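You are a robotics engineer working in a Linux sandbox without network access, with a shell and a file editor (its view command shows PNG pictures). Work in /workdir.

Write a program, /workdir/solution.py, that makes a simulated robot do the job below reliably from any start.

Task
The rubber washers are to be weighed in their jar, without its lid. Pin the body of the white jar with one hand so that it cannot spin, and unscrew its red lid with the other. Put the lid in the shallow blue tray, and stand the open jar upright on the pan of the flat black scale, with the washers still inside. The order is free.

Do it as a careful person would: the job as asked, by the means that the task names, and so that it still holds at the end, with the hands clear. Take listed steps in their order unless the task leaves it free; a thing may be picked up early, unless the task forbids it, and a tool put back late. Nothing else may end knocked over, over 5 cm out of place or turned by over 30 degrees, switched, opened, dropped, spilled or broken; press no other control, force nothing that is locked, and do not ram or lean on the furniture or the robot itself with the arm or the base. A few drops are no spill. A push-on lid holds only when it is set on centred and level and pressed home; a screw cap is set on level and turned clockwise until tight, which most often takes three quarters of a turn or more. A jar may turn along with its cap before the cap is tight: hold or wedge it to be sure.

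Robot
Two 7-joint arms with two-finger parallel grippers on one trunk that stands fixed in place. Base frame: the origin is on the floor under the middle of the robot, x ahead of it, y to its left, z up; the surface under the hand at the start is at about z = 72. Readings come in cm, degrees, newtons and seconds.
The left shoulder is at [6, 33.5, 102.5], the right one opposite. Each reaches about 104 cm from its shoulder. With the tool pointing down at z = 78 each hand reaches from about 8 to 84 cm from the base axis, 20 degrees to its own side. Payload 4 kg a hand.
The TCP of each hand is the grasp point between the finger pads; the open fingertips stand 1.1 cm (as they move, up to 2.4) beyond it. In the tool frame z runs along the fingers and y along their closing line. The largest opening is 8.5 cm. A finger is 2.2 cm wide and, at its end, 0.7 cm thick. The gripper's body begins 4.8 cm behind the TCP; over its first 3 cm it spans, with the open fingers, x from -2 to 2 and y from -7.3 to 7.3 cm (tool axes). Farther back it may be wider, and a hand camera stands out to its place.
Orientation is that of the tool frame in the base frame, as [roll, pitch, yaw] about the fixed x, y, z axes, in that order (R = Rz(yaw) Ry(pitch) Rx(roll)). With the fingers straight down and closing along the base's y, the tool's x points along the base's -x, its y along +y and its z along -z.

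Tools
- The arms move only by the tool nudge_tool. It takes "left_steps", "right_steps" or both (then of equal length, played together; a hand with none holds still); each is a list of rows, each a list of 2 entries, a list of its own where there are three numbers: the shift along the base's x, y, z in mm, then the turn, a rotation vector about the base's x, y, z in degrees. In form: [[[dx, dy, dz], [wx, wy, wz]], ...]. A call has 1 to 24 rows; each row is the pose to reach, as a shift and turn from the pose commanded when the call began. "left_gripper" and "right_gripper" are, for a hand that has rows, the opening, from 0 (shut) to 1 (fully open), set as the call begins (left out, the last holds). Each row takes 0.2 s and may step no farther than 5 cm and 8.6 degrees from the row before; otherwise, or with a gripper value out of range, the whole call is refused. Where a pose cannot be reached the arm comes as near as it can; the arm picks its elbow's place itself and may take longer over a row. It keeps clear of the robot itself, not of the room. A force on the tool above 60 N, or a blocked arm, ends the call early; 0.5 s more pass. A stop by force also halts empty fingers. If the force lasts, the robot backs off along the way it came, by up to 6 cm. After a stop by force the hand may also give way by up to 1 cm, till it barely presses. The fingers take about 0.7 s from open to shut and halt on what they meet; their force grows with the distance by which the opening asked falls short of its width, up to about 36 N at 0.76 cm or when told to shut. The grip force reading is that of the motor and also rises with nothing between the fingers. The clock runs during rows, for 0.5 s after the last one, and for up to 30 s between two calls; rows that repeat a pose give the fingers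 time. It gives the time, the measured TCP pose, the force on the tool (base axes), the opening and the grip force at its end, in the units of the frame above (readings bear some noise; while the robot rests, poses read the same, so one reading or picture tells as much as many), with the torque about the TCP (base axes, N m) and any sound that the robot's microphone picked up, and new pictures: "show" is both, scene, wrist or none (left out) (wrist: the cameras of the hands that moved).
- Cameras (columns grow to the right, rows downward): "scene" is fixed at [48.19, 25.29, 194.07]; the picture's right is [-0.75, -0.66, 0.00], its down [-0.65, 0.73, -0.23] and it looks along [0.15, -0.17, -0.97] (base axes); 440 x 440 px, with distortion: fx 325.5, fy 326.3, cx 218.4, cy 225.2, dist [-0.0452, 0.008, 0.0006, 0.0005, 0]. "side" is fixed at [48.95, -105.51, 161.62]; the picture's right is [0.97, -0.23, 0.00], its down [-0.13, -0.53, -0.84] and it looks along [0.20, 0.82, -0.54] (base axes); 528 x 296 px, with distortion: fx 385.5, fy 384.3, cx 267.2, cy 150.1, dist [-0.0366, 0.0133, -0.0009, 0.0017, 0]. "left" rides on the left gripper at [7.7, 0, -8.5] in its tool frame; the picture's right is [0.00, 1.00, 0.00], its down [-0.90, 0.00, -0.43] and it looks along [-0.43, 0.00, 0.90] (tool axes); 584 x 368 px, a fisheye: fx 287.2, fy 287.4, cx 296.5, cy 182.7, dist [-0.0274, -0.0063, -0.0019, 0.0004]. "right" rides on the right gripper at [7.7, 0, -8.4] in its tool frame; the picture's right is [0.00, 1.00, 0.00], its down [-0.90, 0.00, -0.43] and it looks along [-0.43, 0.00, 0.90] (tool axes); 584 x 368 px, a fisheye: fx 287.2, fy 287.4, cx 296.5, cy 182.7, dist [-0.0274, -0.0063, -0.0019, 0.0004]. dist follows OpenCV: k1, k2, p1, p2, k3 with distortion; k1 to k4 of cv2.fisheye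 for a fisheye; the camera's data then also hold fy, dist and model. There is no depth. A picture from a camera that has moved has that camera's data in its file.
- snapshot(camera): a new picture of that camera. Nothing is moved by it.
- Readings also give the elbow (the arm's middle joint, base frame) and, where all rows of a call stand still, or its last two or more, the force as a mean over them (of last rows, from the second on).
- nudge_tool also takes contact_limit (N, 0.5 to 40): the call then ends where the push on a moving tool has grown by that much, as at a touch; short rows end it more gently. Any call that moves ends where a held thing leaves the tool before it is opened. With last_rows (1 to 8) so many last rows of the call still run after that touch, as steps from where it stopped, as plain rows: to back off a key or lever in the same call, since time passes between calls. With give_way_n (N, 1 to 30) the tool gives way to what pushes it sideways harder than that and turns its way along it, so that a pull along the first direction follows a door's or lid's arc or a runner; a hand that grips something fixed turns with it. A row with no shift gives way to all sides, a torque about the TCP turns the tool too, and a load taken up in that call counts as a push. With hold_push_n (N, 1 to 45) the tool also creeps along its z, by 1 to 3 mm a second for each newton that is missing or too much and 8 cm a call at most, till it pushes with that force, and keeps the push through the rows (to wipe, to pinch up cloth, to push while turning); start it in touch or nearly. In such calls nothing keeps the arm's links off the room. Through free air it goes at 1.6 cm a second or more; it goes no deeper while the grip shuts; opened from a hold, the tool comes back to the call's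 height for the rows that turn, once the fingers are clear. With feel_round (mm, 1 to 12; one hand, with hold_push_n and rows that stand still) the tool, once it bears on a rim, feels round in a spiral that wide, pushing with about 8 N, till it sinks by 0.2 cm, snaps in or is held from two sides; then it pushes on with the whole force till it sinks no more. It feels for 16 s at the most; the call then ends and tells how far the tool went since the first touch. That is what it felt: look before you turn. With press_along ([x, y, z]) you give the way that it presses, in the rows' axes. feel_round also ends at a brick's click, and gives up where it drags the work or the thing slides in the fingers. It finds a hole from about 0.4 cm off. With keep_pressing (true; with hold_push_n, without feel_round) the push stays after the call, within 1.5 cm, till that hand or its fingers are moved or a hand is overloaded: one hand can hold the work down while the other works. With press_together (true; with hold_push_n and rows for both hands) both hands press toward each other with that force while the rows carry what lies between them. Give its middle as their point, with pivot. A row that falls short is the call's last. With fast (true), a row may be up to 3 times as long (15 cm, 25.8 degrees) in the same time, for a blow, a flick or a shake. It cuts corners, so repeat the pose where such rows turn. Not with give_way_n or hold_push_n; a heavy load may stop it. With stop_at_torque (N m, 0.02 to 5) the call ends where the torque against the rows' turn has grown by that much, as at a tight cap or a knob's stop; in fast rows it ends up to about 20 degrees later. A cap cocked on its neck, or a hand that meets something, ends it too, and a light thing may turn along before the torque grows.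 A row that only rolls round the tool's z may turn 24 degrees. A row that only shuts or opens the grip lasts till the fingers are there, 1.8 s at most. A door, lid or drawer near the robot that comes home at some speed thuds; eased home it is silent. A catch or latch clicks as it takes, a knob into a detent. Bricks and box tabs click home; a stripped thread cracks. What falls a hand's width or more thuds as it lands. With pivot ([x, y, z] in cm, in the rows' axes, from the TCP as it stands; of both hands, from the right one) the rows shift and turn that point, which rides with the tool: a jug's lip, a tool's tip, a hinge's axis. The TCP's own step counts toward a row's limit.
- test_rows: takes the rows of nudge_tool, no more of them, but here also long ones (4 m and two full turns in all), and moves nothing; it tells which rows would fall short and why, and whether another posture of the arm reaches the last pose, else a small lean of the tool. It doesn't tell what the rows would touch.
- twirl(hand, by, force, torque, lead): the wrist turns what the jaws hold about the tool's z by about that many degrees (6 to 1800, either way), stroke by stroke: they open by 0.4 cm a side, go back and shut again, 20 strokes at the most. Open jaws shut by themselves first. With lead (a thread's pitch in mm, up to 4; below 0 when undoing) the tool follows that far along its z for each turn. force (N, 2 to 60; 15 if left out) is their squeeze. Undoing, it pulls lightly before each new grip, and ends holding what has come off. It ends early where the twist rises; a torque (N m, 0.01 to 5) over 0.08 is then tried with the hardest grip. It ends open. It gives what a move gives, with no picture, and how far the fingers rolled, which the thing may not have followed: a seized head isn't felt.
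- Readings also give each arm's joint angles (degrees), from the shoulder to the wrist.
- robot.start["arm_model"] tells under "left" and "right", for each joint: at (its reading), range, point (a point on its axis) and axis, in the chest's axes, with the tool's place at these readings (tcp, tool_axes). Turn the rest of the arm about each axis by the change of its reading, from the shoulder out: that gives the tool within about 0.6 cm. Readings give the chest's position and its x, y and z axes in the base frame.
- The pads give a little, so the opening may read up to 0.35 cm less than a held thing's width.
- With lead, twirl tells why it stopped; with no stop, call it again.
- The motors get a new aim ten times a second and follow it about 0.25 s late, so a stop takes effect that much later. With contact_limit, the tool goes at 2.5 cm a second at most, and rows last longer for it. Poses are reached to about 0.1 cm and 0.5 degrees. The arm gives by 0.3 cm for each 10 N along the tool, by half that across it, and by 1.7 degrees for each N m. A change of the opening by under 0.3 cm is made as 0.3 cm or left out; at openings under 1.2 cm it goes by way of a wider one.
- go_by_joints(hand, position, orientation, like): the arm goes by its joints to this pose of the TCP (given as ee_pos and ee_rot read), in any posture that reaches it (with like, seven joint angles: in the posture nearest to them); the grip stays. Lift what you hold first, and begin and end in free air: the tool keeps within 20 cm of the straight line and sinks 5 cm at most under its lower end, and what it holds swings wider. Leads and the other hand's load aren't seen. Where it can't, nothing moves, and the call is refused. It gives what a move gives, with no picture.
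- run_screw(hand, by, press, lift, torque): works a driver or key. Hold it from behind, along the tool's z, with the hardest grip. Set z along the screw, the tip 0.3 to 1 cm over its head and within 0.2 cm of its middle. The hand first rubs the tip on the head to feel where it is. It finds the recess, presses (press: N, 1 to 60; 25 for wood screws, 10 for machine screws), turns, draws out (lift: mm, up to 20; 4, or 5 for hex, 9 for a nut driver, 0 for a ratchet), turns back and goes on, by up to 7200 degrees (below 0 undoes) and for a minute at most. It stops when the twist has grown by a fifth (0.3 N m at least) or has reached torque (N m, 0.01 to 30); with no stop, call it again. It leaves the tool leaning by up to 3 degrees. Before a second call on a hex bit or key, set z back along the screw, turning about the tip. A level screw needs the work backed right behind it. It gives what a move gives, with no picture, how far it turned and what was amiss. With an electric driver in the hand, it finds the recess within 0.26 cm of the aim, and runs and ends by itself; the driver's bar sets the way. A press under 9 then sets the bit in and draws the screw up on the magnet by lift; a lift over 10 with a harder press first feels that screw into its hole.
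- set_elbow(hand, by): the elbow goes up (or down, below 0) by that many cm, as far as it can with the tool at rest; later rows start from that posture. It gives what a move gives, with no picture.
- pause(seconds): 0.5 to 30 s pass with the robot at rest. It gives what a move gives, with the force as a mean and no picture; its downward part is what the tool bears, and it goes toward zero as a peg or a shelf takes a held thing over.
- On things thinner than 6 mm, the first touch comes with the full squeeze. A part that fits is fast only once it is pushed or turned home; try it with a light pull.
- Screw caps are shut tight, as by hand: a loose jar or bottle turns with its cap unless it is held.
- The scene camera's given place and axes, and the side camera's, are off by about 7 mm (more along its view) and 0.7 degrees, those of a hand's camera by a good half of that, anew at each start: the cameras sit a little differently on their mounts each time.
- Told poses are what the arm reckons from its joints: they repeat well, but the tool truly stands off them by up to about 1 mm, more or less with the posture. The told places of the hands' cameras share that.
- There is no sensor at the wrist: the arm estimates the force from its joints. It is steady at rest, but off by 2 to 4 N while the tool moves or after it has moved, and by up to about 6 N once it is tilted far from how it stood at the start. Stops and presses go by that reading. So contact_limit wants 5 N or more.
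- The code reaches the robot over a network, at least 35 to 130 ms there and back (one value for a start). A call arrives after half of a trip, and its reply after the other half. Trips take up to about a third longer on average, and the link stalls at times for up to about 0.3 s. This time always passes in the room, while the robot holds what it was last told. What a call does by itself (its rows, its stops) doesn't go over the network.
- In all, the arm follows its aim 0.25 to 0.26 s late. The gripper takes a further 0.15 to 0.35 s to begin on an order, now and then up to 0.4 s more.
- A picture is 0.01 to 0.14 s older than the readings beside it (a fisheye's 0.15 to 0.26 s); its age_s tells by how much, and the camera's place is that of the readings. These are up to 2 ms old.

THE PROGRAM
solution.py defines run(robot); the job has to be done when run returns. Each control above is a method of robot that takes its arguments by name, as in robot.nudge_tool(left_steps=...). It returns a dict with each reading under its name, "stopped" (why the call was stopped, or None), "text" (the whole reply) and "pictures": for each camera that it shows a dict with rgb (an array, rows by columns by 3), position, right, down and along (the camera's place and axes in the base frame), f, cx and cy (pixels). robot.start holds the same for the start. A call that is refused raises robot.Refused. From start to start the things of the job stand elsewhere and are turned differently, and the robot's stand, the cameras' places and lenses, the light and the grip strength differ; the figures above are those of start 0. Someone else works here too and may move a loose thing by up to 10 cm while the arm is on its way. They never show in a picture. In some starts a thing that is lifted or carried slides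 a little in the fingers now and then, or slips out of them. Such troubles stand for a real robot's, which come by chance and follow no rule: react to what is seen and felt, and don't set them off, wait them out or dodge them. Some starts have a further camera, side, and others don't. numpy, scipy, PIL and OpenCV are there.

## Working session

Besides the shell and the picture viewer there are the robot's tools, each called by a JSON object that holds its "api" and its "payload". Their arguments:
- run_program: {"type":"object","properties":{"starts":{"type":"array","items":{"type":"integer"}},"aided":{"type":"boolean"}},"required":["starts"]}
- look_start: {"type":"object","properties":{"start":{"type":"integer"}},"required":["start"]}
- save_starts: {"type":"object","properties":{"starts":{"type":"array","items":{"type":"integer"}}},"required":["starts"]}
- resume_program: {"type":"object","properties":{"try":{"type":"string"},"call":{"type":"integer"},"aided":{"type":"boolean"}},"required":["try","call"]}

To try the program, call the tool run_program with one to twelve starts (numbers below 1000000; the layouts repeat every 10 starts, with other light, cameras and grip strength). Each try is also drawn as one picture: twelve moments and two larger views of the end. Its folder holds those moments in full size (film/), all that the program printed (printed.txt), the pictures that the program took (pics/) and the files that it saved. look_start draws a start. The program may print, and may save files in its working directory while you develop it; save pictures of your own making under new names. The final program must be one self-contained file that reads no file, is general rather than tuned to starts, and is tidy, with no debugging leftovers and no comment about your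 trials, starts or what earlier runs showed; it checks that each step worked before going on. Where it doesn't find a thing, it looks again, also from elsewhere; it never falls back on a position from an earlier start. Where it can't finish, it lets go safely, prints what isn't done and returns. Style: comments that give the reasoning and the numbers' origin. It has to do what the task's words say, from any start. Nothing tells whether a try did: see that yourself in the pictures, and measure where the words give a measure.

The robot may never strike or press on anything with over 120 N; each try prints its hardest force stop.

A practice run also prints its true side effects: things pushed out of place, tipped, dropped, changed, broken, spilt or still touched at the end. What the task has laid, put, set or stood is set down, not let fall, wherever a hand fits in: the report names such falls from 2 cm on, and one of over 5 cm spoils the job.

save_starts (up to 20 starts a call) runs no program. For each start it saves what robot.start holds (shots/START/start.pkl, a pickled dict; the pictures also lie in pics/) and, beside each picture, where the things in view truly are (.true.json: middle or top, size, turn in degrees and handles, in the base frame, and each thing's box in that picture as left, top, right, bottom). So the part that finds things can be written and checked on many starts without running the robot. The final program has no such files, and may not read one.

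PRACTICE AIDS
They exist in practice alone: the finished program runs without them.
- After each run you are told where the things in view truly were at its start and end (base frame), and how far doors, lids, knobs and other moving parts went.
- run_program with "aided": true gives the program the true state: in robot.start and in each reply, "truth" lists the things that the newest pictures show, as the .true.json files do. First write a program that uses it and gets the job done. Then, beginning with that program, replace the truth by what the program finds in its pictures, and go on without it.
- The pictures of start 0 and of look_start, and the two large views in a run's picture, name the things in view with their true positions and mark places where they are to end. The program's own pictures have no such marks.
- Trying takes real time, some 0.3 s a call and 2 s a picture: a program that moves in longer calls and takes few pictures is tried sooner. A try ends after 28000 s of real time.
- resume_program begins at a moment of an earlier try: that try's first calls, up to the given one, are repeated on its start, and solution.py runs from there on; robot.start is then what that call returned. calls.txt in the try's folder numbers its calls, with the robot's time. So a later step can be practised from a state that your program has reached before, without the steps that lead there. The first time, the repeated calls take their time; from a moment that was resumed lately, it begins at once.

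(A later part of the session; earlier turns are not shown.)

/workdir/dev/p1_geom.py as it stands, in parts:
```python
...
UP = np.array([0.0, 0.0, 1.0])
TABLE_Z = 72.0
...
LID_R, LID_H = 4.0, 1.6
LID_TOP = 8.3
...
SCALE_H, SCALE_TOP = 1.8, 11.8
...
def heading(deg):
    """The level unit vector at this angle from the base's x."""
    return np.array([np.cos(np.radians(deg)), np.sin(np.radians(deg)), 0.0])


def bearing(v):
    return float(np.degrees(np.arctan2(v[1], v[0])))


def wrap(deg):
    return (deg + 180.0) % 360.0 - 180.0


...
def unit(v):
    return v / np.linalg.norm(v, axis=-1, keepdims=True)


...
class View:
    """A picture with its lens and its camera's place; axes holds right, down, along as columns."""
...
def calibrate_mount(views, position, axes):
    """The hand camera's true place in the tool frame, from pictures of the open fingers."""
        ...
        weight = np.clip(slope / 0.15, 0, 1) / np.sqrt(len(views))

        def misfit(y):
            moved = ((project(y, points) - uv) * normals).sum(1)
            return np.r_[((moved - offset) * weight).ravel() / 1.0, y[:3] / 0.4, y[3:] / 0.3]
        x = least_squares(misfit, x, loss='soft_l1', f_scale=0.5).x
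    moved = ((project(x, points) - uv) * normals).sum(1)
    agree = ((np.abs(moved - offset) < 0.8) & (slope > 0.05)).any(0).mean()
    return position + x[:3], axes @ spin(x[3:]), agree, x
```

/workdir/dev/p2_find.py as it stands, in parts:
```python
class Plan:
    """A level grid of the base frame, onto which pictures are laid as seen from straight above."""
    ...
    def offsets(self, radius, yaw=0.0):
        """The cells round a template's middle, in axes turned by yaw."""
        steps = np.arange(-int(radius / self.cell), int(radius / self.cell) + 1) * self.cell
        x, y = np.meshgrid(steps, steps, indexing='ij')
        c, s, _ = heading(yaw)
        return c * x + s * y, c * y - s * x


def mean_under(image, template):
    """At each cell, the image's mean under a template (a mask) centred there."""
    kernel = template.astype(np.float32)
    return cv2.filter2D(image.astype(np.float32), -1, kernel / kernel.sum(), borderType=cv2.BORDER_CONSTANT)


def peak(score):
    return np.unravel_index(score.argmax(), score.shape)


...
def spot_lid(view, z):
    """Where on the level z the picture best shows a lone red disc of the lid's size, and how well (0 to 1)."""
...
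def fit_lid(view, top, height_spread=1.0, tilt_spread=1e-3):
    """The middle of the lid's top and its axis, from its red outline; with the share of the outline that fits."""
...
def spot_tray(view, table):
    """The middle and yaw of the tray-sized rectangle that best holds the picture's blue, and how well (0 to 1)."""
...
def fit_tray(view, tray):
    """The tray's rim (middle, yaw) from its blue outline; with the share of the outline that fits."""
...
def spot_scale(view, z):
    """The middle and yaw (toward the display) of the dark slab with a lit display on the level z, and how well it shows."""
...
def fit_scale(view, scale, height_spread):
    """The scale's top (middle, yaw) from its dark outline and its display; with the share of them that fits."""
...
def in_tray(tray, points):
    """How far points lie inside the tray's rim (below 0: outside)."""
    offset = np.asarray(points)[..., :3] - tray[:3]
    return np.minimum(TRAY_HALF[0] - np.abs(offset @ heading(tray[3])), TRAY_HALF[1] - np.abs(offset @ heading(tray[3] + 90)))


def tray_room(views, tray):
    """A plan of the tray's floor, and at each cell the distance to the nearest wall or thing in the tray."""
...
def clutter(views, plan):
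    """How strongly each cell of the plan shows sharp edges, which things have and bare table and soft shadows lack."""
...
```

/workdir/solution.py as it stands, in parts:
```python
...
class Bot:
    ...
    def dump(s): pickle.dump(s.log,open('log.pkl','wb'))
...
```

View /workdir/view/s.png

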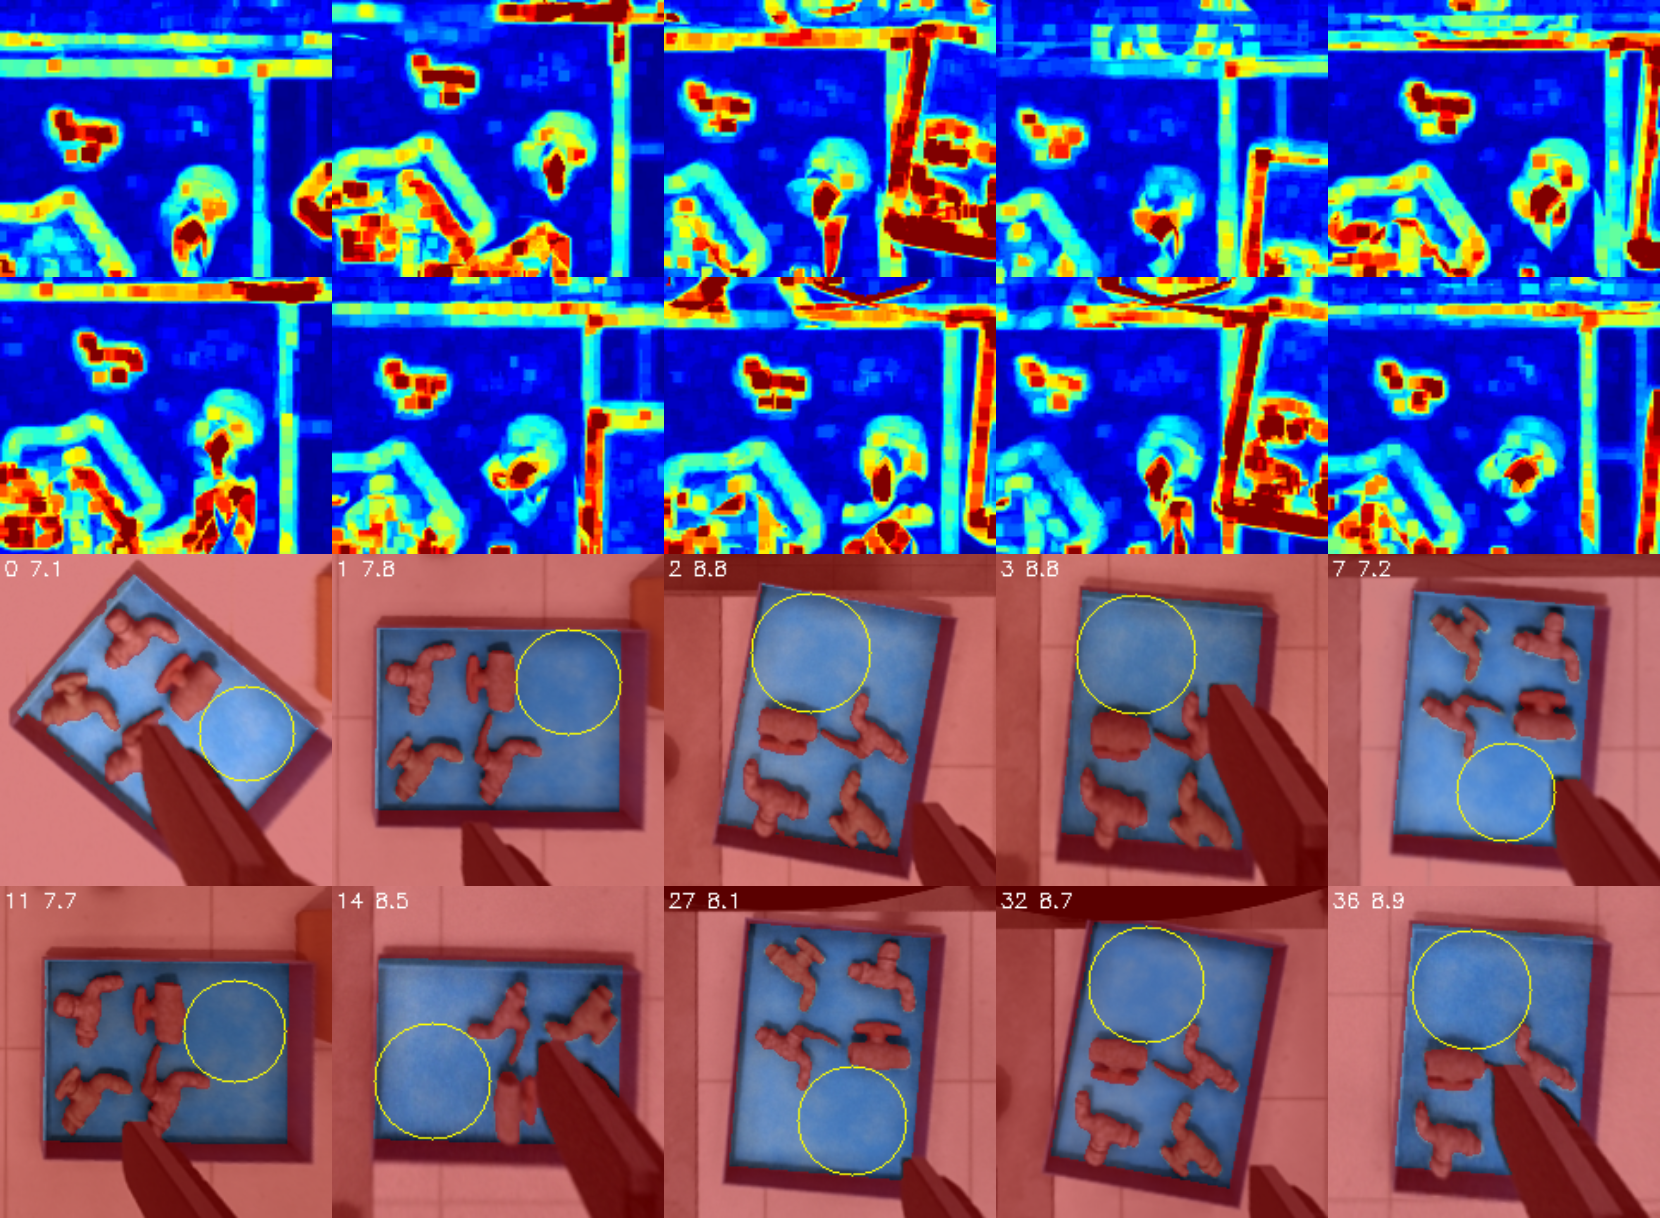

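```bash
cd /workdir/dev; cat > p3_arm.py <<'E'


class Unfinished(Exception):
    """A step that could not be done."""


def stance(yaw, lean):
    """Tool axes with the camera's side toward yaw and the hand leaning that way from upright (below 0: away)."""
    c, s, _ = heading(lean)
    x, z = c * heading(yaw) - s * UP, -s * heading(yaw) - c * UP
    return np.stack([x, np.cross(z, x), z], 1)


def turn_between(before, after):
    return Rotation.from_matrix(after @ before.T).as_rotvec(degrees=True)


class Arm:
    """One arm, moved along straight lines between stances; it keeps book of the pose last commanded."""

    def __init__(self, robot, side):
        self.robot, self.side, self.reading = robot, side, robot.start
        self.position, self.axes = self.pose()
        self.yaw, self.lean = bearing(self.axes[:, 0]), 0.0
        model = robot.start['arm_model'][side]
        self.shoulder = np.array(robot.start['chest position']) + model['point'][1]
        self.roll_sign = np.sign(model['axis'][6][2])
        told = View(robot.start['pictures'][side])
        self.told_mount = (told.position - self.position) @ self.axes, self.axes.T @ told.axes
        self.finger_views = []
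        self.calibrate(told)

    def read(self, name):
        return np.array(self.reading[self.side + '_' + name], float)

    def pose(self):
        return self.read('ee_pos'), Rotation.from_euler('xyz', self.read('ee_rot'), degrees=True).as_matrix()

    def calibrate(self, view):
        self.finger_views = self.finger_views[-3:] + [view]
        self.mount = calibrate_mount(self.finger_views, *self.told_mount)

    def placed(self, picture):
        position, axes = self.pose()
        return View(picture, position + axes @ self.mount[0], axes @ self.mount[1])

    def rest(self):
        self.reading = self.robot.pause(seconds=0.5)
        return self.read('wrist_force')

    def look(self, calibrate=False):
        self.rest()
        picture = self.robot.snapshot(camera=self.side)['pictures'][self.side]
        if calibrate:
            self.calibrate(View(picture))
        return self.placed(picture)

    def roll_for(self, yaw):
        """The last joint's angle if the hand turned on the spot to this (unwrapped) yaw."""
        return self.read('joint angles')[6] + self.roll_sign * (yaw - self.yaw)

    def way_round(self, yaw):
        """The yaw, give or take full turns, that leaves the last joint nearest its middle."""
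        return min((self.yaw + wrap(yaw - self.yaw) + k for k in (-360, 0, 360)), key=lambda y: abs(self.roll_for(y)))

    def stretch(self, position, yaw, lean):
        """How far the wrist would be from the shoulder."""
        return np.linalg.norm(position - WRIST_BACK * stance(yaw, lean)[:, 2] - self.shoulder)

    def nudge(self, rows, **options):
        self.reading = self.robot.nudge_tool(**{self.side + '_steps': rows}, **options)
        return not self.reading['stopped']

    def go(self, position=None, yaw=None, lean=None, step=3.0, **options):
        """Move straight to a stance, step cm a row. False if the call was stopped on the way."""
        begin = np.r_[self.position, self.yaw, self.lean]
        end = np.r_[self.position if position is None else position,
                    self.yaw if yaw is None else yaw, self.lean if lean is None else lean]
        change = end - begin
        count = int(np.ceil(max(np.linalg.norm(change[:3]) / step, np.hypot(*change[3:]) / 7.0, 1)))
        path = np.linspace(begin, end, count + 1)
        for first in range(0, count, 22):
            part = path[first:first + 23]
            rows = [[(10 * (p[:3] - self.position)).tolist(), turn_between(self.axes, stance(*p[3:])).tolist()]
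                    for p in part[1:]]
            arrived, reached = self.nudge(rows, **options), part[-1]
            if not arrived:
                position, axes = self.pose()
                reached = min(np.linspace(part[0], part[-1], 200), key=lambda p: np.hypot(
                    np.linalg.norm(p[:3] - position), 0.1 * np.linalg.norm(turn_between(axes, stance(*p[3:])))))
            self.position, (self.yaw, self.lean), self.axes = reached[:3], reached[3:], stance(*reached[3:])
            if not arrived:
                return False
        return True

    def fly(self, position=None, yaw=None, lean=None, **options):
        """Like go, in free air, where the measured pose must end on the commanded one; else the books are put right."""
        if not self.go(position, yaw, lean, **options):
            return False
        goal = self.position
        for _ in range(3):
            position, axes = self.pose()
            if np.linalg.norm(position - goal) < 0.25 and np.linalg.norm(turn_between(axes, self.axes)) < 1.2:
                return True
            if np.linalg.norm(position - goal) > 3 or np.linalg.norm(turn_between(axes, self.axes)) > 7:
                break
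            self.position, self.axes = position, axes
            if not self.go(goal, step=1.0):
                break
        self.position, self.axes = self.pose()
        return False

    def grip(self, opening):
        self.nudge([[[0, 0, 0], [0, 0, 0]]], **{self.side + '_gripper': opening})

    def holds(self):
        return 7.5 < self.read('grip_width') < 8.25 and self.read('grip_force') > 10

    def lower(self, lowest):
        """Lower what is held till it bears on something; False if it meets nothing down to this height of the TCP."""
        free = self.rest()[2]
        while self.holds() and self.position[2] > lowest + 0.02:
            self.go(np.r_[self.position[:2], lowest], step=0.1, contact_limit=5)
            push = self.rest()[2] - free
            if push > 4:
                self.go(self.position + UP * 0.02 * (push - 3))
                return True
        return False
E
cat > p4_job.py <<'E'


WRIST_BACK = 31.0
PIN_LEAN, PIN_HEIGHT, PIN_SHORT, PIN_YAW = -68.0, 4.3, 0.4, 60.0
LID_LEAN, HALF_STROKE = 25.0, 35.0
PAN_AT = -1.8


class Job:
    def __init__(self, robot):
        self.robot = robot
        self.left, self.right = Arm(robot, 'left'), Arm(robot, 'right')
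        pictures = robot.start['pictures']
        self.fixed = [name for name in ('scene', 'side') if name in pictures]
        self.first_views = [arm.placed(pictures[arm.side]) for arm in (self.right, self.left)]
        self.first_views += [View(pictures[name]) for name in self.fixed]
        self.table = TABLE_Z

    def fixed_views(self):
        for name in self.fixed:
            yield View(self.robot.snapshot(camera=name)['pictures'][name])

    def lid_in(self, views, top_z, spread=0.05):
        for view in views:
            guess, score = spot_lid(view, top_z - 0.5)
            if score > 0.6:
                top, _, agree = fit_lid(view, np.r_[guess[:2], top_z], spread)
                note('lid', top, agree)
                if agree > 0.55:
                    return top

    def scale_in(self, views, z, spread=0.05):
        for view in views:
            for guess in spot_scale(view, z):
                scale, agree = fit_scale(view, guess, spread)
                if agree > 0.58:
                    note('scale', scale, agree)
                    return scale

    def tray_in(self, views):
        for view in views:
            guess, score = spot_tray(view, self.table)
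            if score > 0.5:
                tray, agree = fit_tray(view, guess)
                note('tray', tray, agree)
                if agree > 0.55:
                    return tray

    def survey(self):
        self.lid = self.lid_in(self.first_views[2:] + self.first_views[:2], self.table + LID_TOP)
        self.scale = self.scale_in(self.first_views[2:] + self.first_views[:2], self.table + SCALE_TOP)
        self.tray = self.tray_in(self.first_views[2:] + self.first_views[:2])
        right = self.right
        yaw = bearing(self.scale[:3] - right.shoulder)
        right.fly(np.r_[right.position[:2], 104], right.way_round(yaw))
        right.fly(self.scale[:3] - 22 * heading(yaw) + 16 * UP, lean=-35)
        self.scale = self.scale_in([right.look(True)], self.scale[2], 1.5)

    def pin_yaw(self, top):
        right, best = self.right, bearing(top - self.right.shoulder)

        def cost(yaw):
            back = -heading(yaw)
            to_scale = np.r_[(self.scale[:3] - top)[:2], 0]
            aside = np.linalg.norm(to_scale - back * max(to_scale @ back, 0))
            folded = right.stretch(top + 9 * back + 5 * UP, yaw, PIN_LEAN)
            return abs(yaw - best) + 10 * max(25 - aside, 0) + 10 * max(28 - folded, 0)
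        return min(np.arange(-20.0, 91, 5), key=cost)

    def take_jar(self):
        right, top = self.right, self.lid
        for _ in range(6):
            yaw = self.pin_yaw(top)
            hold = (PIN_HEIGHT - LID_TOP) * UP - PIN_SHORT * heading(yaw)
            right.fly(top + hold - 9 * heading(yaw) + 12 * UP, right.way_round(yaw), PIN_LEAN)
            moved = False
            for back, up in ((5.5, 4.0), (0, 0)):
                seen = self.lid_in([right.look(True)], self.table + LID_TOP, 1.0)
                moved = seen is None or np.linalg.norm(seen - top) > (3 if back else 1)
                if moved:
                    break
                top = seen
                moved = not right.fly(top + hold - back * heading(yaw) + up * UP, step=2 if back else 0.5, **({} if back else {'contact_limit': 8}))
                if moved:
                    break
            if not moved:
                seen, axis, agree = fit_lid(right.look(), top, 1.0, 0.05)
                note('at jar', seen, agree, axis)
                if agree > 0.55 and np.linalg.norm(seen - top) < 0.5:
                    right.grip(0)
                    if right.holds():
                        self.table, self.lid = top[2] - LID_TOP, top
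                        return
                    right.grip(1)
            right.fly(right.position - 5.5 * heading(yaw) + 6 * UP, step=1.5)
            top = self.lid_in([right.look(), *self.fixed_views()], self.table + LID_TOP)
        raise Unfinished('the jar is not gripped')

    def work_place(self):
        plan = Plan(self.lid[:2] - 36, self.lid[:2] + 36, self.table + 0.5, 0.4)
        way = np.linalg.norm((plan.points - self.lid)[..., :2], axis=-1)
        things = (clutter(self.first_views[:3], plan) > 0.11) & (way > 7)
        a, b = plan.offsets(12, PIN_YAW)
        under = (np.hypot(a, b) < 6) | ((a > -10) & (a < 0) & (np.abs(b) < 4))
        wrist = plan.points + (LID_TOP - 0.5) * UP - WRIST_BACK * stance(PIN_YAW - HALF_STROKE, LID_LEAN)[:, 2]
        stretch = np.linalg.norm(wrist - self.left.shoulder, axis=-1)
        cost = (way + 300 * mean_under(things, under) + 5 * np.maximum(stretch - 68, 0)
                + 5 * np.maximum(in_tray(self.tray, plan.points) + 9, 0))
        return plan.points[peak(-cost)]

    def bring_jar(self):
        right = self.right
        place = self.work_place()
        note('work place', place)
        level = right.position[2]
        right.go(right.position + 1.2 * UP, step=0.5)
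        right.go(np.r_[place[:2], level + 1.2] - PIN_SHORT * heading(PIN_YAW), right.way_round(PIN_YAW), step=1.5)
        note('lower', right.lower(level - 0.8))
        guess = right.pose()[0] + PIN_SHORT * heading(PIN_YAW) + (LID_TOP - PIN_HEIGHT) * UP
        self.lid, axis, agree = fit_lid(right.look(), guess, 1.0, 0.05)
        note('pinned', self.lid, agree, axis, guess)

    def survey_tray(self):
        left = self.left
        yaw = left.way_round(PIN_YAW)
        left.fly(np.r_[left.position[:2], 104], yaw)
        over = self.tray[:3] + 27 * UP
        while left.stretch(over, yaw, 0) > 68:
            over = over + unit(left.shoulder - over) * [1, 1, 0]
        left.fly(over)
        view = left.look(True)
        self.tray = self.tray_in([view])
        self.tray_views = [view]

    def unscrew(self):
        left, top = self.left, self.lid
        middle = left.way_round(PIN_YAW)
        left.fly(top + 6 * heading(PIN_YAW) + 12 * UP, middle, LID_LEAN)
        for yaw in (middle + HALF_STROKE, middle - HALF_STROKE):
            left.fly(self.lid + 2 * heading(PIN_YAW) + 5 * UP, yaw)
            top, _, agree = fit_lid(left.look(True), top, 1.0)
            note('left sees', top, agree)
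        for stroke in range(12):
            left.fly(top + 2.2 * UP, middle - HALF_STROKE)
            top, _, agree = fit_lid(left.look(), top, 1.0)
            note('stroke', top, agree)
            left.go(top - 0.05 * UP, step=0.4, contact_limit=8)
            left.grip(0)
            left.go(left.position + 0.07 * UP, middle + HALF_STROKE)
            before, height = left.rest()[2], left.pose()[0][2]
            left.go(left.position + 0.5 * UP, step=0.25)
            pull = before - left.rest()[2]
            rise = left.pose()[0][2] - height
            note('pull', pull, rise)
            if rise > 0.33:
                left.go(left.position + 1.8 * UP, step=0.5, contact_limit=10)
                return
            left.go(left.position - 0.5 * UP)
            left.grip(1)
            left.go(left.position + 2.2 * UP, step=1)
        raise Unfinished('the lid is not off')

    def lid_place(self):
        left = self.left
        plan, room = tray_room(self.tray_views, self.tray)
        spot = plan.points[peak(cv2.GaussianBlur(room, (0, 0), 3))]

        def cost(yaw):
            camera = spot + 15 * heading(yaw)
            return (max(-in_tray(self.tray, camera), 0) + 5 * max(left.stretch(spot + LID_H * UP, yaw, LID_LEAN) - 69, 0)
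                    + 3 * max(22 - np.linalg.norm((camera - self.right.position)[:2]), 0) + 0.02 * abs(yaw - PIN_YAW))
        yaw = min(np.arange(-90.0, 131, 10), key=cost)
        note('lid place', spot, room.max(), yaw)
        return spot, left.yaw + yaw - wrap(left.yaw)

    def lay_lid(self):
        left = self.left
        spot, yaw = self.lid_place()
        carry = self.table + 5.7 + LID_H
        left.go(left.position + 11 * heading(PIN_YAW), step=1.5)
        left.go(np.r_[left.position[:2], carry], yaw, step=1.5)
        left.fly(np.r_[spot[:2], carry], step=2)
        left.look()
        list(self.fixed_views())
        left.go(spot + (LID_H + 1.0) * UP, step=0.5, contact_limit=6)
        note('lower', left.lower(spot[2] + LID_H - 0.8))
        left.grip(1)
        left.go(left.position + 7 * UP, step=1)
        note('laid', self.lid_in([left.look()], spot[2] + LID_H, 1.0))
        left.go(np.r_[left.position[:2], 98], lean=0)

    def stand_jar(self):
        right = self.right
        right.look()
        pan = self.scale[:3] + PAN_AT * heading(self.scale[3])
        yaw = right.way_round(bearing(pan - right.shoulder))
        goal = pan + PIN_HEIGHT * UP - PIN_SHORT * heading(yaw)
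        right.go(right.position + 4 * UP, step=1)
        toward = bearing(goal - right.position)
        right.go(goal - 30 * heading(toward) + 2 * UP, right.way_round(toward + 15), step=1.5)
        note('scale again', self.scale_in([right.look()], self.scale[2]))
        list(self.fixed_views())
        right.fly(goal + 2 * UP, yaw, step=1.5)
        right.look()
        right.go(goal + UP, step=0.5, contact_limit=6)
        note('lower', right.lower(goal[2] - 1.0))
        right.grip(1)
        right.go(right.position - 6 * heading(yaw) + 4 * UP, step=0.7)
        right.look()
        right.go(right.position - 4 * heading(yaw) + 8 * UP, lean=-45)
        right.look()
        list(self.fixed_views())

    def do(self):
        self.survey()
        self.take_jar()
        self.bring_jar()
        self.survey_tray()
        self.unscrew()
        self.lay_lid()
        self.stand_jar()


def run(robot):
    Job(robot).do()
E
cat > p9_debug.py <<'E'


import pickle, sys, traceback
_run = run
LOG = []
def fmt(x):
    if isinstance(x, (np.ndarray, list, tuple)): return str(np.round(np.array(x, float), 2).tolist())
    if isinstance(x, (float, np.floating)): return f'{x:.2f}'
    return str(x)
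def note(*a):
    print('  #', *map(fmt, a)); LOG.append(('note', a, None))
class Spy:
    def __init__(s, r): s._r = r; s.start = r.start; s.Refused = r.Refused; s.seen = {}; s.n = 0; s.tr(r.start)
    def tr(s, r):
        for t in r.get('truth') or []:
            if t['name'] in ('washer jar', 'washer jar lid', 'stock tray', 'kitchen scale pan', 'brass tap'):
                v = (t.get('centre', t.get('top')), t.get('yaw'), t.get('tilt'))
                if s.seen.get(t['name']) != v: print('      TRUE', t['name'], *v)
                s.seen[t['name']] = v
    def __getattr__(s, name):
        def call(**kw):
            r = getattr(s._r, name)(**kw); s.n += 1; LOG.append((name, kw, r))
            if name == 'nudge_tool':
                for h in ('left', 'right'):
                    if h + '_steps' in kw:
                        print(s.n, r['time_s'], h[0], len(kw[h + '_steps']), r[h + '_ee_pos'], r[h + '_ee_rot'], 'F', r[h + '_wrist_force'], 'w', r[h + '_grip_width'], round(r[h + '_grip_force']), 'q', [round(q) for q in r[h + '_joint angles']], ('STOP ' + r['stopped'][:150]) if r['stopped'] else '')
                extra = [k + ': ' + str(r[k])[:150] for k in r if not k.startswith(('left_', 'right_', 'chest', 'stopped', 'text', 'time_s', 'truth', 'pictures')) and 'joints allow' not in k]
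                if extra: print('    EXTRA', extra)
            s.tr(r); return r
        return call
def run(robot):
    try: _run(Spy(robot))
    except Exception: print('CRASH', traceback.format_exc())
    finally:
        pickle.dump(LOG, open('log.pkl', 'wb'))
        print('\n' * 3 + '.' * 3000)
E
sed -i "s/        print('\\\\n' \* 3 + '.' \* 3000)//" p9_debug.py
sed -i 's/    return position + x\[:3\], axes @ spin(x\[3:\]), agree, x/    return position + x[:3], axes @ spin(x[3:]), agree/' p1_geom.py
cat > build.sh <<'E'
cd /workdir/dev; cat p1_geom.py p2_find.py p3_arm.py p4_job.py $1 > ../solution.py; python3 -m py_compile ../solution.py
E
sh build.sh p9_debug.py; tail -4 ../solution.py
```

```text
    except Exception: print('CRASH', traceback.format_exc())
    finally:
        pickle.dump(LOG, open('log.pkl', 'wb'))
```

{"api": "run_program", "payload": {"starts": [3], "aided": true}}

```text
start 3: the program ran to its end; ended at 12 s after 5 calls; force stops 0; side effects: none; picture: runs/006_start3/film.png
truly, at the start (base frame, cm): washer jar middle [69.0, -5.0, 76.0], turned -70.0 degrees; washer jar lid middle [69.0, -5.0, 79.5], turned -70.0 degrees; stock tray middle [77.5, 24.5, 73.7], turned 175.0 degrees; kitchen scale pan top [85.8, -36.0, 83.8], turned -90.0 degrees; brass tap middle [54.3, -25.2, 73.4], turned -91.0 degrees; brass tap handle middle [58.4, -25.1, 73.0], turned to 0.0 degrees (shut 0.0, open 90.0)
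truly, at the end (base frame, cm): washer jar middle [69.0, -5.0, 76.0], turned -70.0 degrees; washer jar lid middle [69.0, -5.0, 79.5], turned -70.0 degrees; stock tray middle [77.5, 24.5, 73.7], turned 175.0 degrees; kitchen scale pan top [85.8, -36.0, 83.8], turned -90.0 degrees; kitchen scale tare button middle [75.4, -41.5, 83.9], slid to -0.0 (shut 0.0, open 0.2); kitchen scale middle [84.0, -36.0, 82.9], turned -90.0 degrees; brass tap handle middle [58.4, -25.1, 73.0], turned to 0.0 degrees (shut 0.0, open 90.0); brass tap middle [54.3, -25.2, 73.4], turned -91.0 degrees; wooden footstool middle [85.8, -36.5, 77.0], turned -55.0 degrees
truly, parts that move: brass tap handle turns from 0 (shut) to 90 (open) degrees: 0 at the start, 0 to 0 on the way, 0 at the end; kitchen scale tare button slides from 0 (shut) to 2 (open) mm: -0 at the start, -0 to -0 on the way, -0 at the end
      TRUE washer jar [69.0, -5.0, 76.0] -70.0 0
      TRUE washer jar lid [69.0, -5.0, 79.5] -70.0 0
      TRUE stock tray [77.5, 24.5, 73.7] 175.0 0
      TRUE kitchen scale pan [85.8, -36.0, 83.8] -90.0 None
      TRUE brass tap [54.3, -25.2, 73.4] -91.0 6
  # lid [68.39, -5.39, 80.29] 1.00
  # scale [83.5, -36.22, 83.77, 181.15] 0.76
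  # tray [76.63, 24.57, 73.89, 174.8] 1.00
1 7.1 r 22 [40.31, -21.98, 105.34] [-179.8, 0.2, 31.7] F [-0.4, -2.1, -0.4] w 8.51 0 q [-20, 12, -45, 96, 8, 76, 5] 
2 8.6 r 5 [40.33, -21.99, 104.02] [-179.9, 0.1, -2.2] F [2.6, -0.4, -2.1] w 8.51 0 q [-16, 12, -41, 98, 8, 74, -28] 
3 11.0 r 9 [61.52, -35.46, 99.79] [-179.9, -34.6, -2.1] F [2.4, -0.6, -1.1] w 8.51 0 q [-26, 19, -29, 107, 26, 23, -23] 
CRASH Traceback (most recent call last):
  File "solution.py", line 758, in run
    try: _run(Spy(robot))
         ~~~~^^^^^^^^^^^^
  File "solution.py", line 726, in run
    Job(robot).do()
    ~~~~~~~~~~~~~^^
  File "solution.py", line 717, in do
    self.take_jar()
    ~~~~~~~~~~~~~^^
  File "solution.py", line 574, in take_jar
    yaw = self.pin_yaw(top)
  File "solution.py", line 569, in pin_yaw
    return min(np.arange(-20.0, 91, 5), key=cost)
  File "solution.py", line 565, in cost
    to_scale = np.r_[(self.scale[:3] - top)[:2], 0]
                      ~~~~~~~~~~^^^^
TypeError: 'NoneType' object is not subscriptable
```

```bash
cd /workdir/dev; ls -la . ../runs; cat build.sh; cat p1_geom.py
```

```text
.:
total 100
drwxr-xr-x 2 agent agent  4096 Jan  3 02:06 .
drwxr-xr-x 9 agent agent  4096 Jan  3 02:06 ..
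-rw-r--r-- 1 agent agent  2420 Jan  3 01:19 base.py
-rw-r--r-- 1 agent agent   121 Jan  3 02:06 build.sh
-rw-r--r-- 1 agent agent  1569 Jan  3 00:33 common.py
-rw-r--r-- 1 agent agent  1461 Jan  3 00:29 e1.py
-rw-r--r-- 1 agent agent  1285 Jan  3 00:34 e2.py
-rw-r--r-- 1 agent agent  1232 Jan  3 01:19 e3.py
-rw-r--r-- 1 agent agent   331 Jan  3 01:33 lib.py
-rw-r--r-- 1 agent agent  7253 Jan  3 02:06 p1_geom.py
-rw-r--r-- 1 agent agent 10072 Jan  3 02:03 p2_find.py
-rw-r--r-- 1 agent agent  5782 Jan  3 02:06 p3_arm.py
-rw-r--r-- 1 agent agent  9865 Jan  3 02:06 p4_job.py
-rw-r--r-- 1 agent agent  1831 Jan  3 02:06 p9_debug.py
-rw-r--r-- 1 agent agent   919 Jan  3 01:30 t_cal.py
-rw-r--r-- 1 agent agent   946 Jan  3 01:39 t_find.py
-rw-r--r-- 1 agent agent  1869 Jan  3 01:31 t_learn.py
-rw-r--r-- 1 agent agent   766 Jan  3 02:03 t_map.py
-rw-r--r-- 1 agent agent   611 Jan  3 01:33 t_sc.py

../runs:
total 24
drwxr-xr-x 6 agent agent 4096 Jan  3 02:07 .
drwxr-xr-x 9 agent agent 4096 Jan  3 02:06 ..
drwxr-xr-x 4 agent agent 4096 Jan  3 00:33 002_start4
drwxr-xr-x 4 agent agent 4096 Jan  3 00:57 003_start4
drwxr-xr-x 4 agent agent 4096 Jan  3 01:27 004_start4
drwxr-xr-x 4 agent agent 4096 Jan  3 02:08 006_start3
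cd /workdir/dev; cat p1_geom.py p2_find.py p3_arm.py p4_job.py $1 > ../solution.py; python3 -m py_compile ../solution.py
import numpy as np
import cv2
from scipy.ndimage import map_coordinates
from scipy.optimize import least_squares
from scipy.spatial.transform import Rotation

UP = np.array([0.0, 0.0, 1.0])

TABLE_Z = 72.0
JAR_R, JAR_H = 4.0, 8.0
LID_R, LID_H = 4.0, 1.6
LID_TOP = 8.3
TRAY_HALF, TRAY_RIM, TRAY_FLOOR = (18.0, 13.5), 3.5, 0.6
SCALE_HALF = (11.0, 8.5)
DISPLAY_AT, DISPLAY_HALF = 8.5, (1.35, 3.15)
SCALE_H, SCALE_TOP = 1.8, 11.8
LID_BEVEL = 0.05
BENCH = (20.0, -70.0), (110.0, 80.0)


def heading(deg):
    """The level unit vector at this angle from the base's x."""
    return np.array([np.cos(np.radians(deg)), np.sin(np.radians(deg)), 0.0])


def bearing(v):
    return float(np.degrees(np.arctan2(v[1], v[0])))


def wrap(deg):
    return (deg + 180.0) % 360.0 - 180.0


def spin(rotvec_deg):
    return Rotation.from_rotvec(rotvec_deg, degrees=True).as_matrix()


def unit(v):
    return v / np.linalg.norm(v, axis=-1, keepdims=True)


def sample(image, uv):
    """The values of a one-channel image at pixel places (..., 2), interpolated."""
    return map_coordinates(image, [uv[..., 1], uv[..., 0]], order=1, mode='nearest')


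class View:
    """A picture with its lens and its camera's place; axes holds right, down, along as columns."""

    def __init__(self, picture, position=None, axes=None):
        self.rgb = np.asarray(picture['rgb'], np.float32)
        self.focal = np.array([picture['f'], picture.get('fy', picture['f'])], float)
        self.centre = np.array([picture['cx'], picture['cy']], float)
        self.fisheye = picture.get('model') == 'fisheye'
        self.dist = np.asarray(picture.get('dist', np.zeros(5)), float)
        told = np.stack([picture[k] for k in ('right', 'down', 'along')], 1)
        self.axes = Rotation.from_matrix(told).as_matrix() if axes is None else axes
        self.position = np.asarray(picture['position'] if position is None else position, float)

    def pixels(self, local):
        """Pixel places of points in the camera's own axes; far outside if behind it."""
        x, y, z = np.moveaxis(local, -1, 0)
        k = self.dist
        if self.fisheye:
            r = np.maximum(np.hypot(x, y), 1e-9)
            angle = np.arctan2(r, z)
            a2 = angle ** 2
            s = angle * (1 + a2 * (k[0] + a2 * (k[1] + a2 * (k[2] + a2 * k[3])))) / r
            u, v = x * s, y * s
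        else:
            a, b = x / np.maximum(z, 1e-3), y / np.maximum(z, 1e-3)
            r2 = a * a + b * b
            s = 1 + r2 * (k[0] + r2 * (k[1] + r2 * k[4]))
            u = a * s + 2 * k[2] * a * b + k[3] * (r2 + 2 * a * a)
            v = b * s + k[2] * (r2 + 2 * b * b) + 2 * k[3] * a * b
        uv = np.stack([u, v], -1) * self.focal + self.centre
        return np.where((z > 0.2 * np.hypot(x, y))[..., None], uv, -1e3)

    def project(self, points):
        return self.pixels((np.asarray(points, float) - self.position) @ self.axes)

    def rays(self, uv):
        """Unit directions in the base frame through pixels (n, 2)."""
        matrix = np.array([[self.focal[0], 0, self.centre[0]], [0, self.focal[1], self.centre[1]], [0, 0, 1]])
        undistort = cv2.fisheye.undistortPoints if self.fisheye else cv2.undistortPoints
        flat = undistort(np.asarray(uv, float).reshape(-1, 1, 2), matrix, self.dist).reshape(-1, 2)
        return unit(np.c_[flat, np.ones(len(flat))]) @ self.axes.T

    def on_level(self, uv, z):
        """Where the rays through pixels meet the level z."""
        rays = self.rays(uv)
        return self.position + rays * ((z - self.position[2]) / np.minimum(rays[:, 2], -1e-3))[:, None]

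    def sees(self, uv, margin=2):
        height, width = self.rgb.shape[:2]
        return ((uv >= margin) & (uv <= [width - 1 - margin, height - 1 - margin])).all(-1)


def find_edges(signal, uv, normals, reach):
    """Along each normal, the steepest rise of signal within reach pixels: its offset and its slope."""
    steps = np.arange(-reach - 0.5, reach + 0.51, 0.25)
    profile = sample(signal, uv[:, None] + steps[None, :, None] * normals[:, None])
    slope, steps = profile[:, 4:] - profile[:, :-4], steps[2:-2]
    best = slope.argmax(1)
    peak = slope.max(1)
    weight = np.maximum(slope - 0.5 * peak[:, None], 0) * (np.abs(steps - steps[best][:, None]) <= 1.5)
    offset = (weight * steps).sum(1) / np.maximum(weight.sum(1), 1e-9)
    return offset, np.where((best > 0) & (best < len(steps) - 1), peak, 0.0)


def pad_outline():
    """Points on the open pads' outline in the tool frame, each with a step that points outward."""
    edges = [((1.1, 4.365, 0.85), (1.1, 4.8, 0.88), (0, 0, 1), 8),
             ((1.1, 4.9, 0.7), (1.1, 4.945, 0.35), (0, 1, 0), 5),
             ((0.7, 4.275, 1.15), (-0.8, 4.275, 1.15), (0, -1, 0), 10),
             ((-1.1, 4.305, 0.6), (-1.1, 4.305, -2.05), (0, -1, 0), 14)]
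    points = np.concatenate([np.linspace(a, b, n) for a, b, _, n in edges])
    along = np.concatenate([np.tile(unit(np.subtract(b, a)), (n, 1)) for a, b, _, n in edges])
    out = np.concatenate([np.tile(o, (n, 1)) for _, _, o, n in edges])
    return [np.concatenate([p, p * [1, -1, 1]]) for p in (points, along, out)]


def outline_normals(project, points, along, out):
    """Pixel places of outline points and the outline's outward normals in the picture."""
    uv = project(points)
    tangent = project(points + 0.01 * along) - uv + 1e-12
    normals = unit(np.stack([tangent[:, 1], -tangent[:, 0]], 1))
    return uv, normals * np.sign(((project(points + 0.01 * out) - uv) * normals).sum(1))[:, None]


def calibrate_mount(views, position, axes):
    """The hand camera's true place in the tool frame, from pictures of the open fingers."""
    lens = views[0]
    signals = [np.log(cv2.GaussianBlur(v.rgb.max(2), (0, 0), 0.6) + 25) for v in views]
    points, along, out = pad_outline()

    def project(x, p):
        return lens.pixels((p - position - x[..., None, :3]) @ (axes @ spin(x[3:]) if x.ndim == 1 else axes))

    _, normals = outline_normals(lambda p: project(np.zeros(6), p), points, along, out)
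    shift = np.zeros(3)
    for span, count, gap in ((1.3, 27, 2.0), (0.12, 9, 1.0)):
        steps = np.linspace(-span, span, count)
        shifts = shift + np.stack(np.meshgrid(steps, steps, steps), -1).reshape(-1, 3)
        uv = project(shifts, points)
        rise = sum(np.clip(sample(s, uv + gap * normals) - sample(s, uv - gap * normals), -0.1, 0.3) for s in signals)
        shift = shifts[rise.sum(1).argmax()]
    x = np.r_[shift, 0, 0, 0]
    for reach in (2.5, 2.0):
        uv, normals = outline_normals(lambda p: project(x, p), points, along, out)
        found = [find_edges(s, uv, normals, reach) for s in signals]
        offset, slope = (np.array([f[k] for f in found]) for k in (0, 1))
        weight = np.clip(slope / 0.15, 0, 1) / np.sqrt(len(views))

        def misfit(y):
            moved = ((project(y, points) - uv) * normals).sum(1)
            return np.r_[((moved - offset) * weight).ravel() / 1.0, y[:3] / 0.4, y[3:] / 0.3]
        x = least_squares(misfit, x, loss='soft_l1', f_scale=0.5).x
    moved = ((project(x, points) - uv) * normals).sum(1)
    agree = ((np.abs(moved - offset) < 0.8) & (slope > 0.05)).any(0).mean()
    return position + x[:3], axes @ spin(x[3:]), agree
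```

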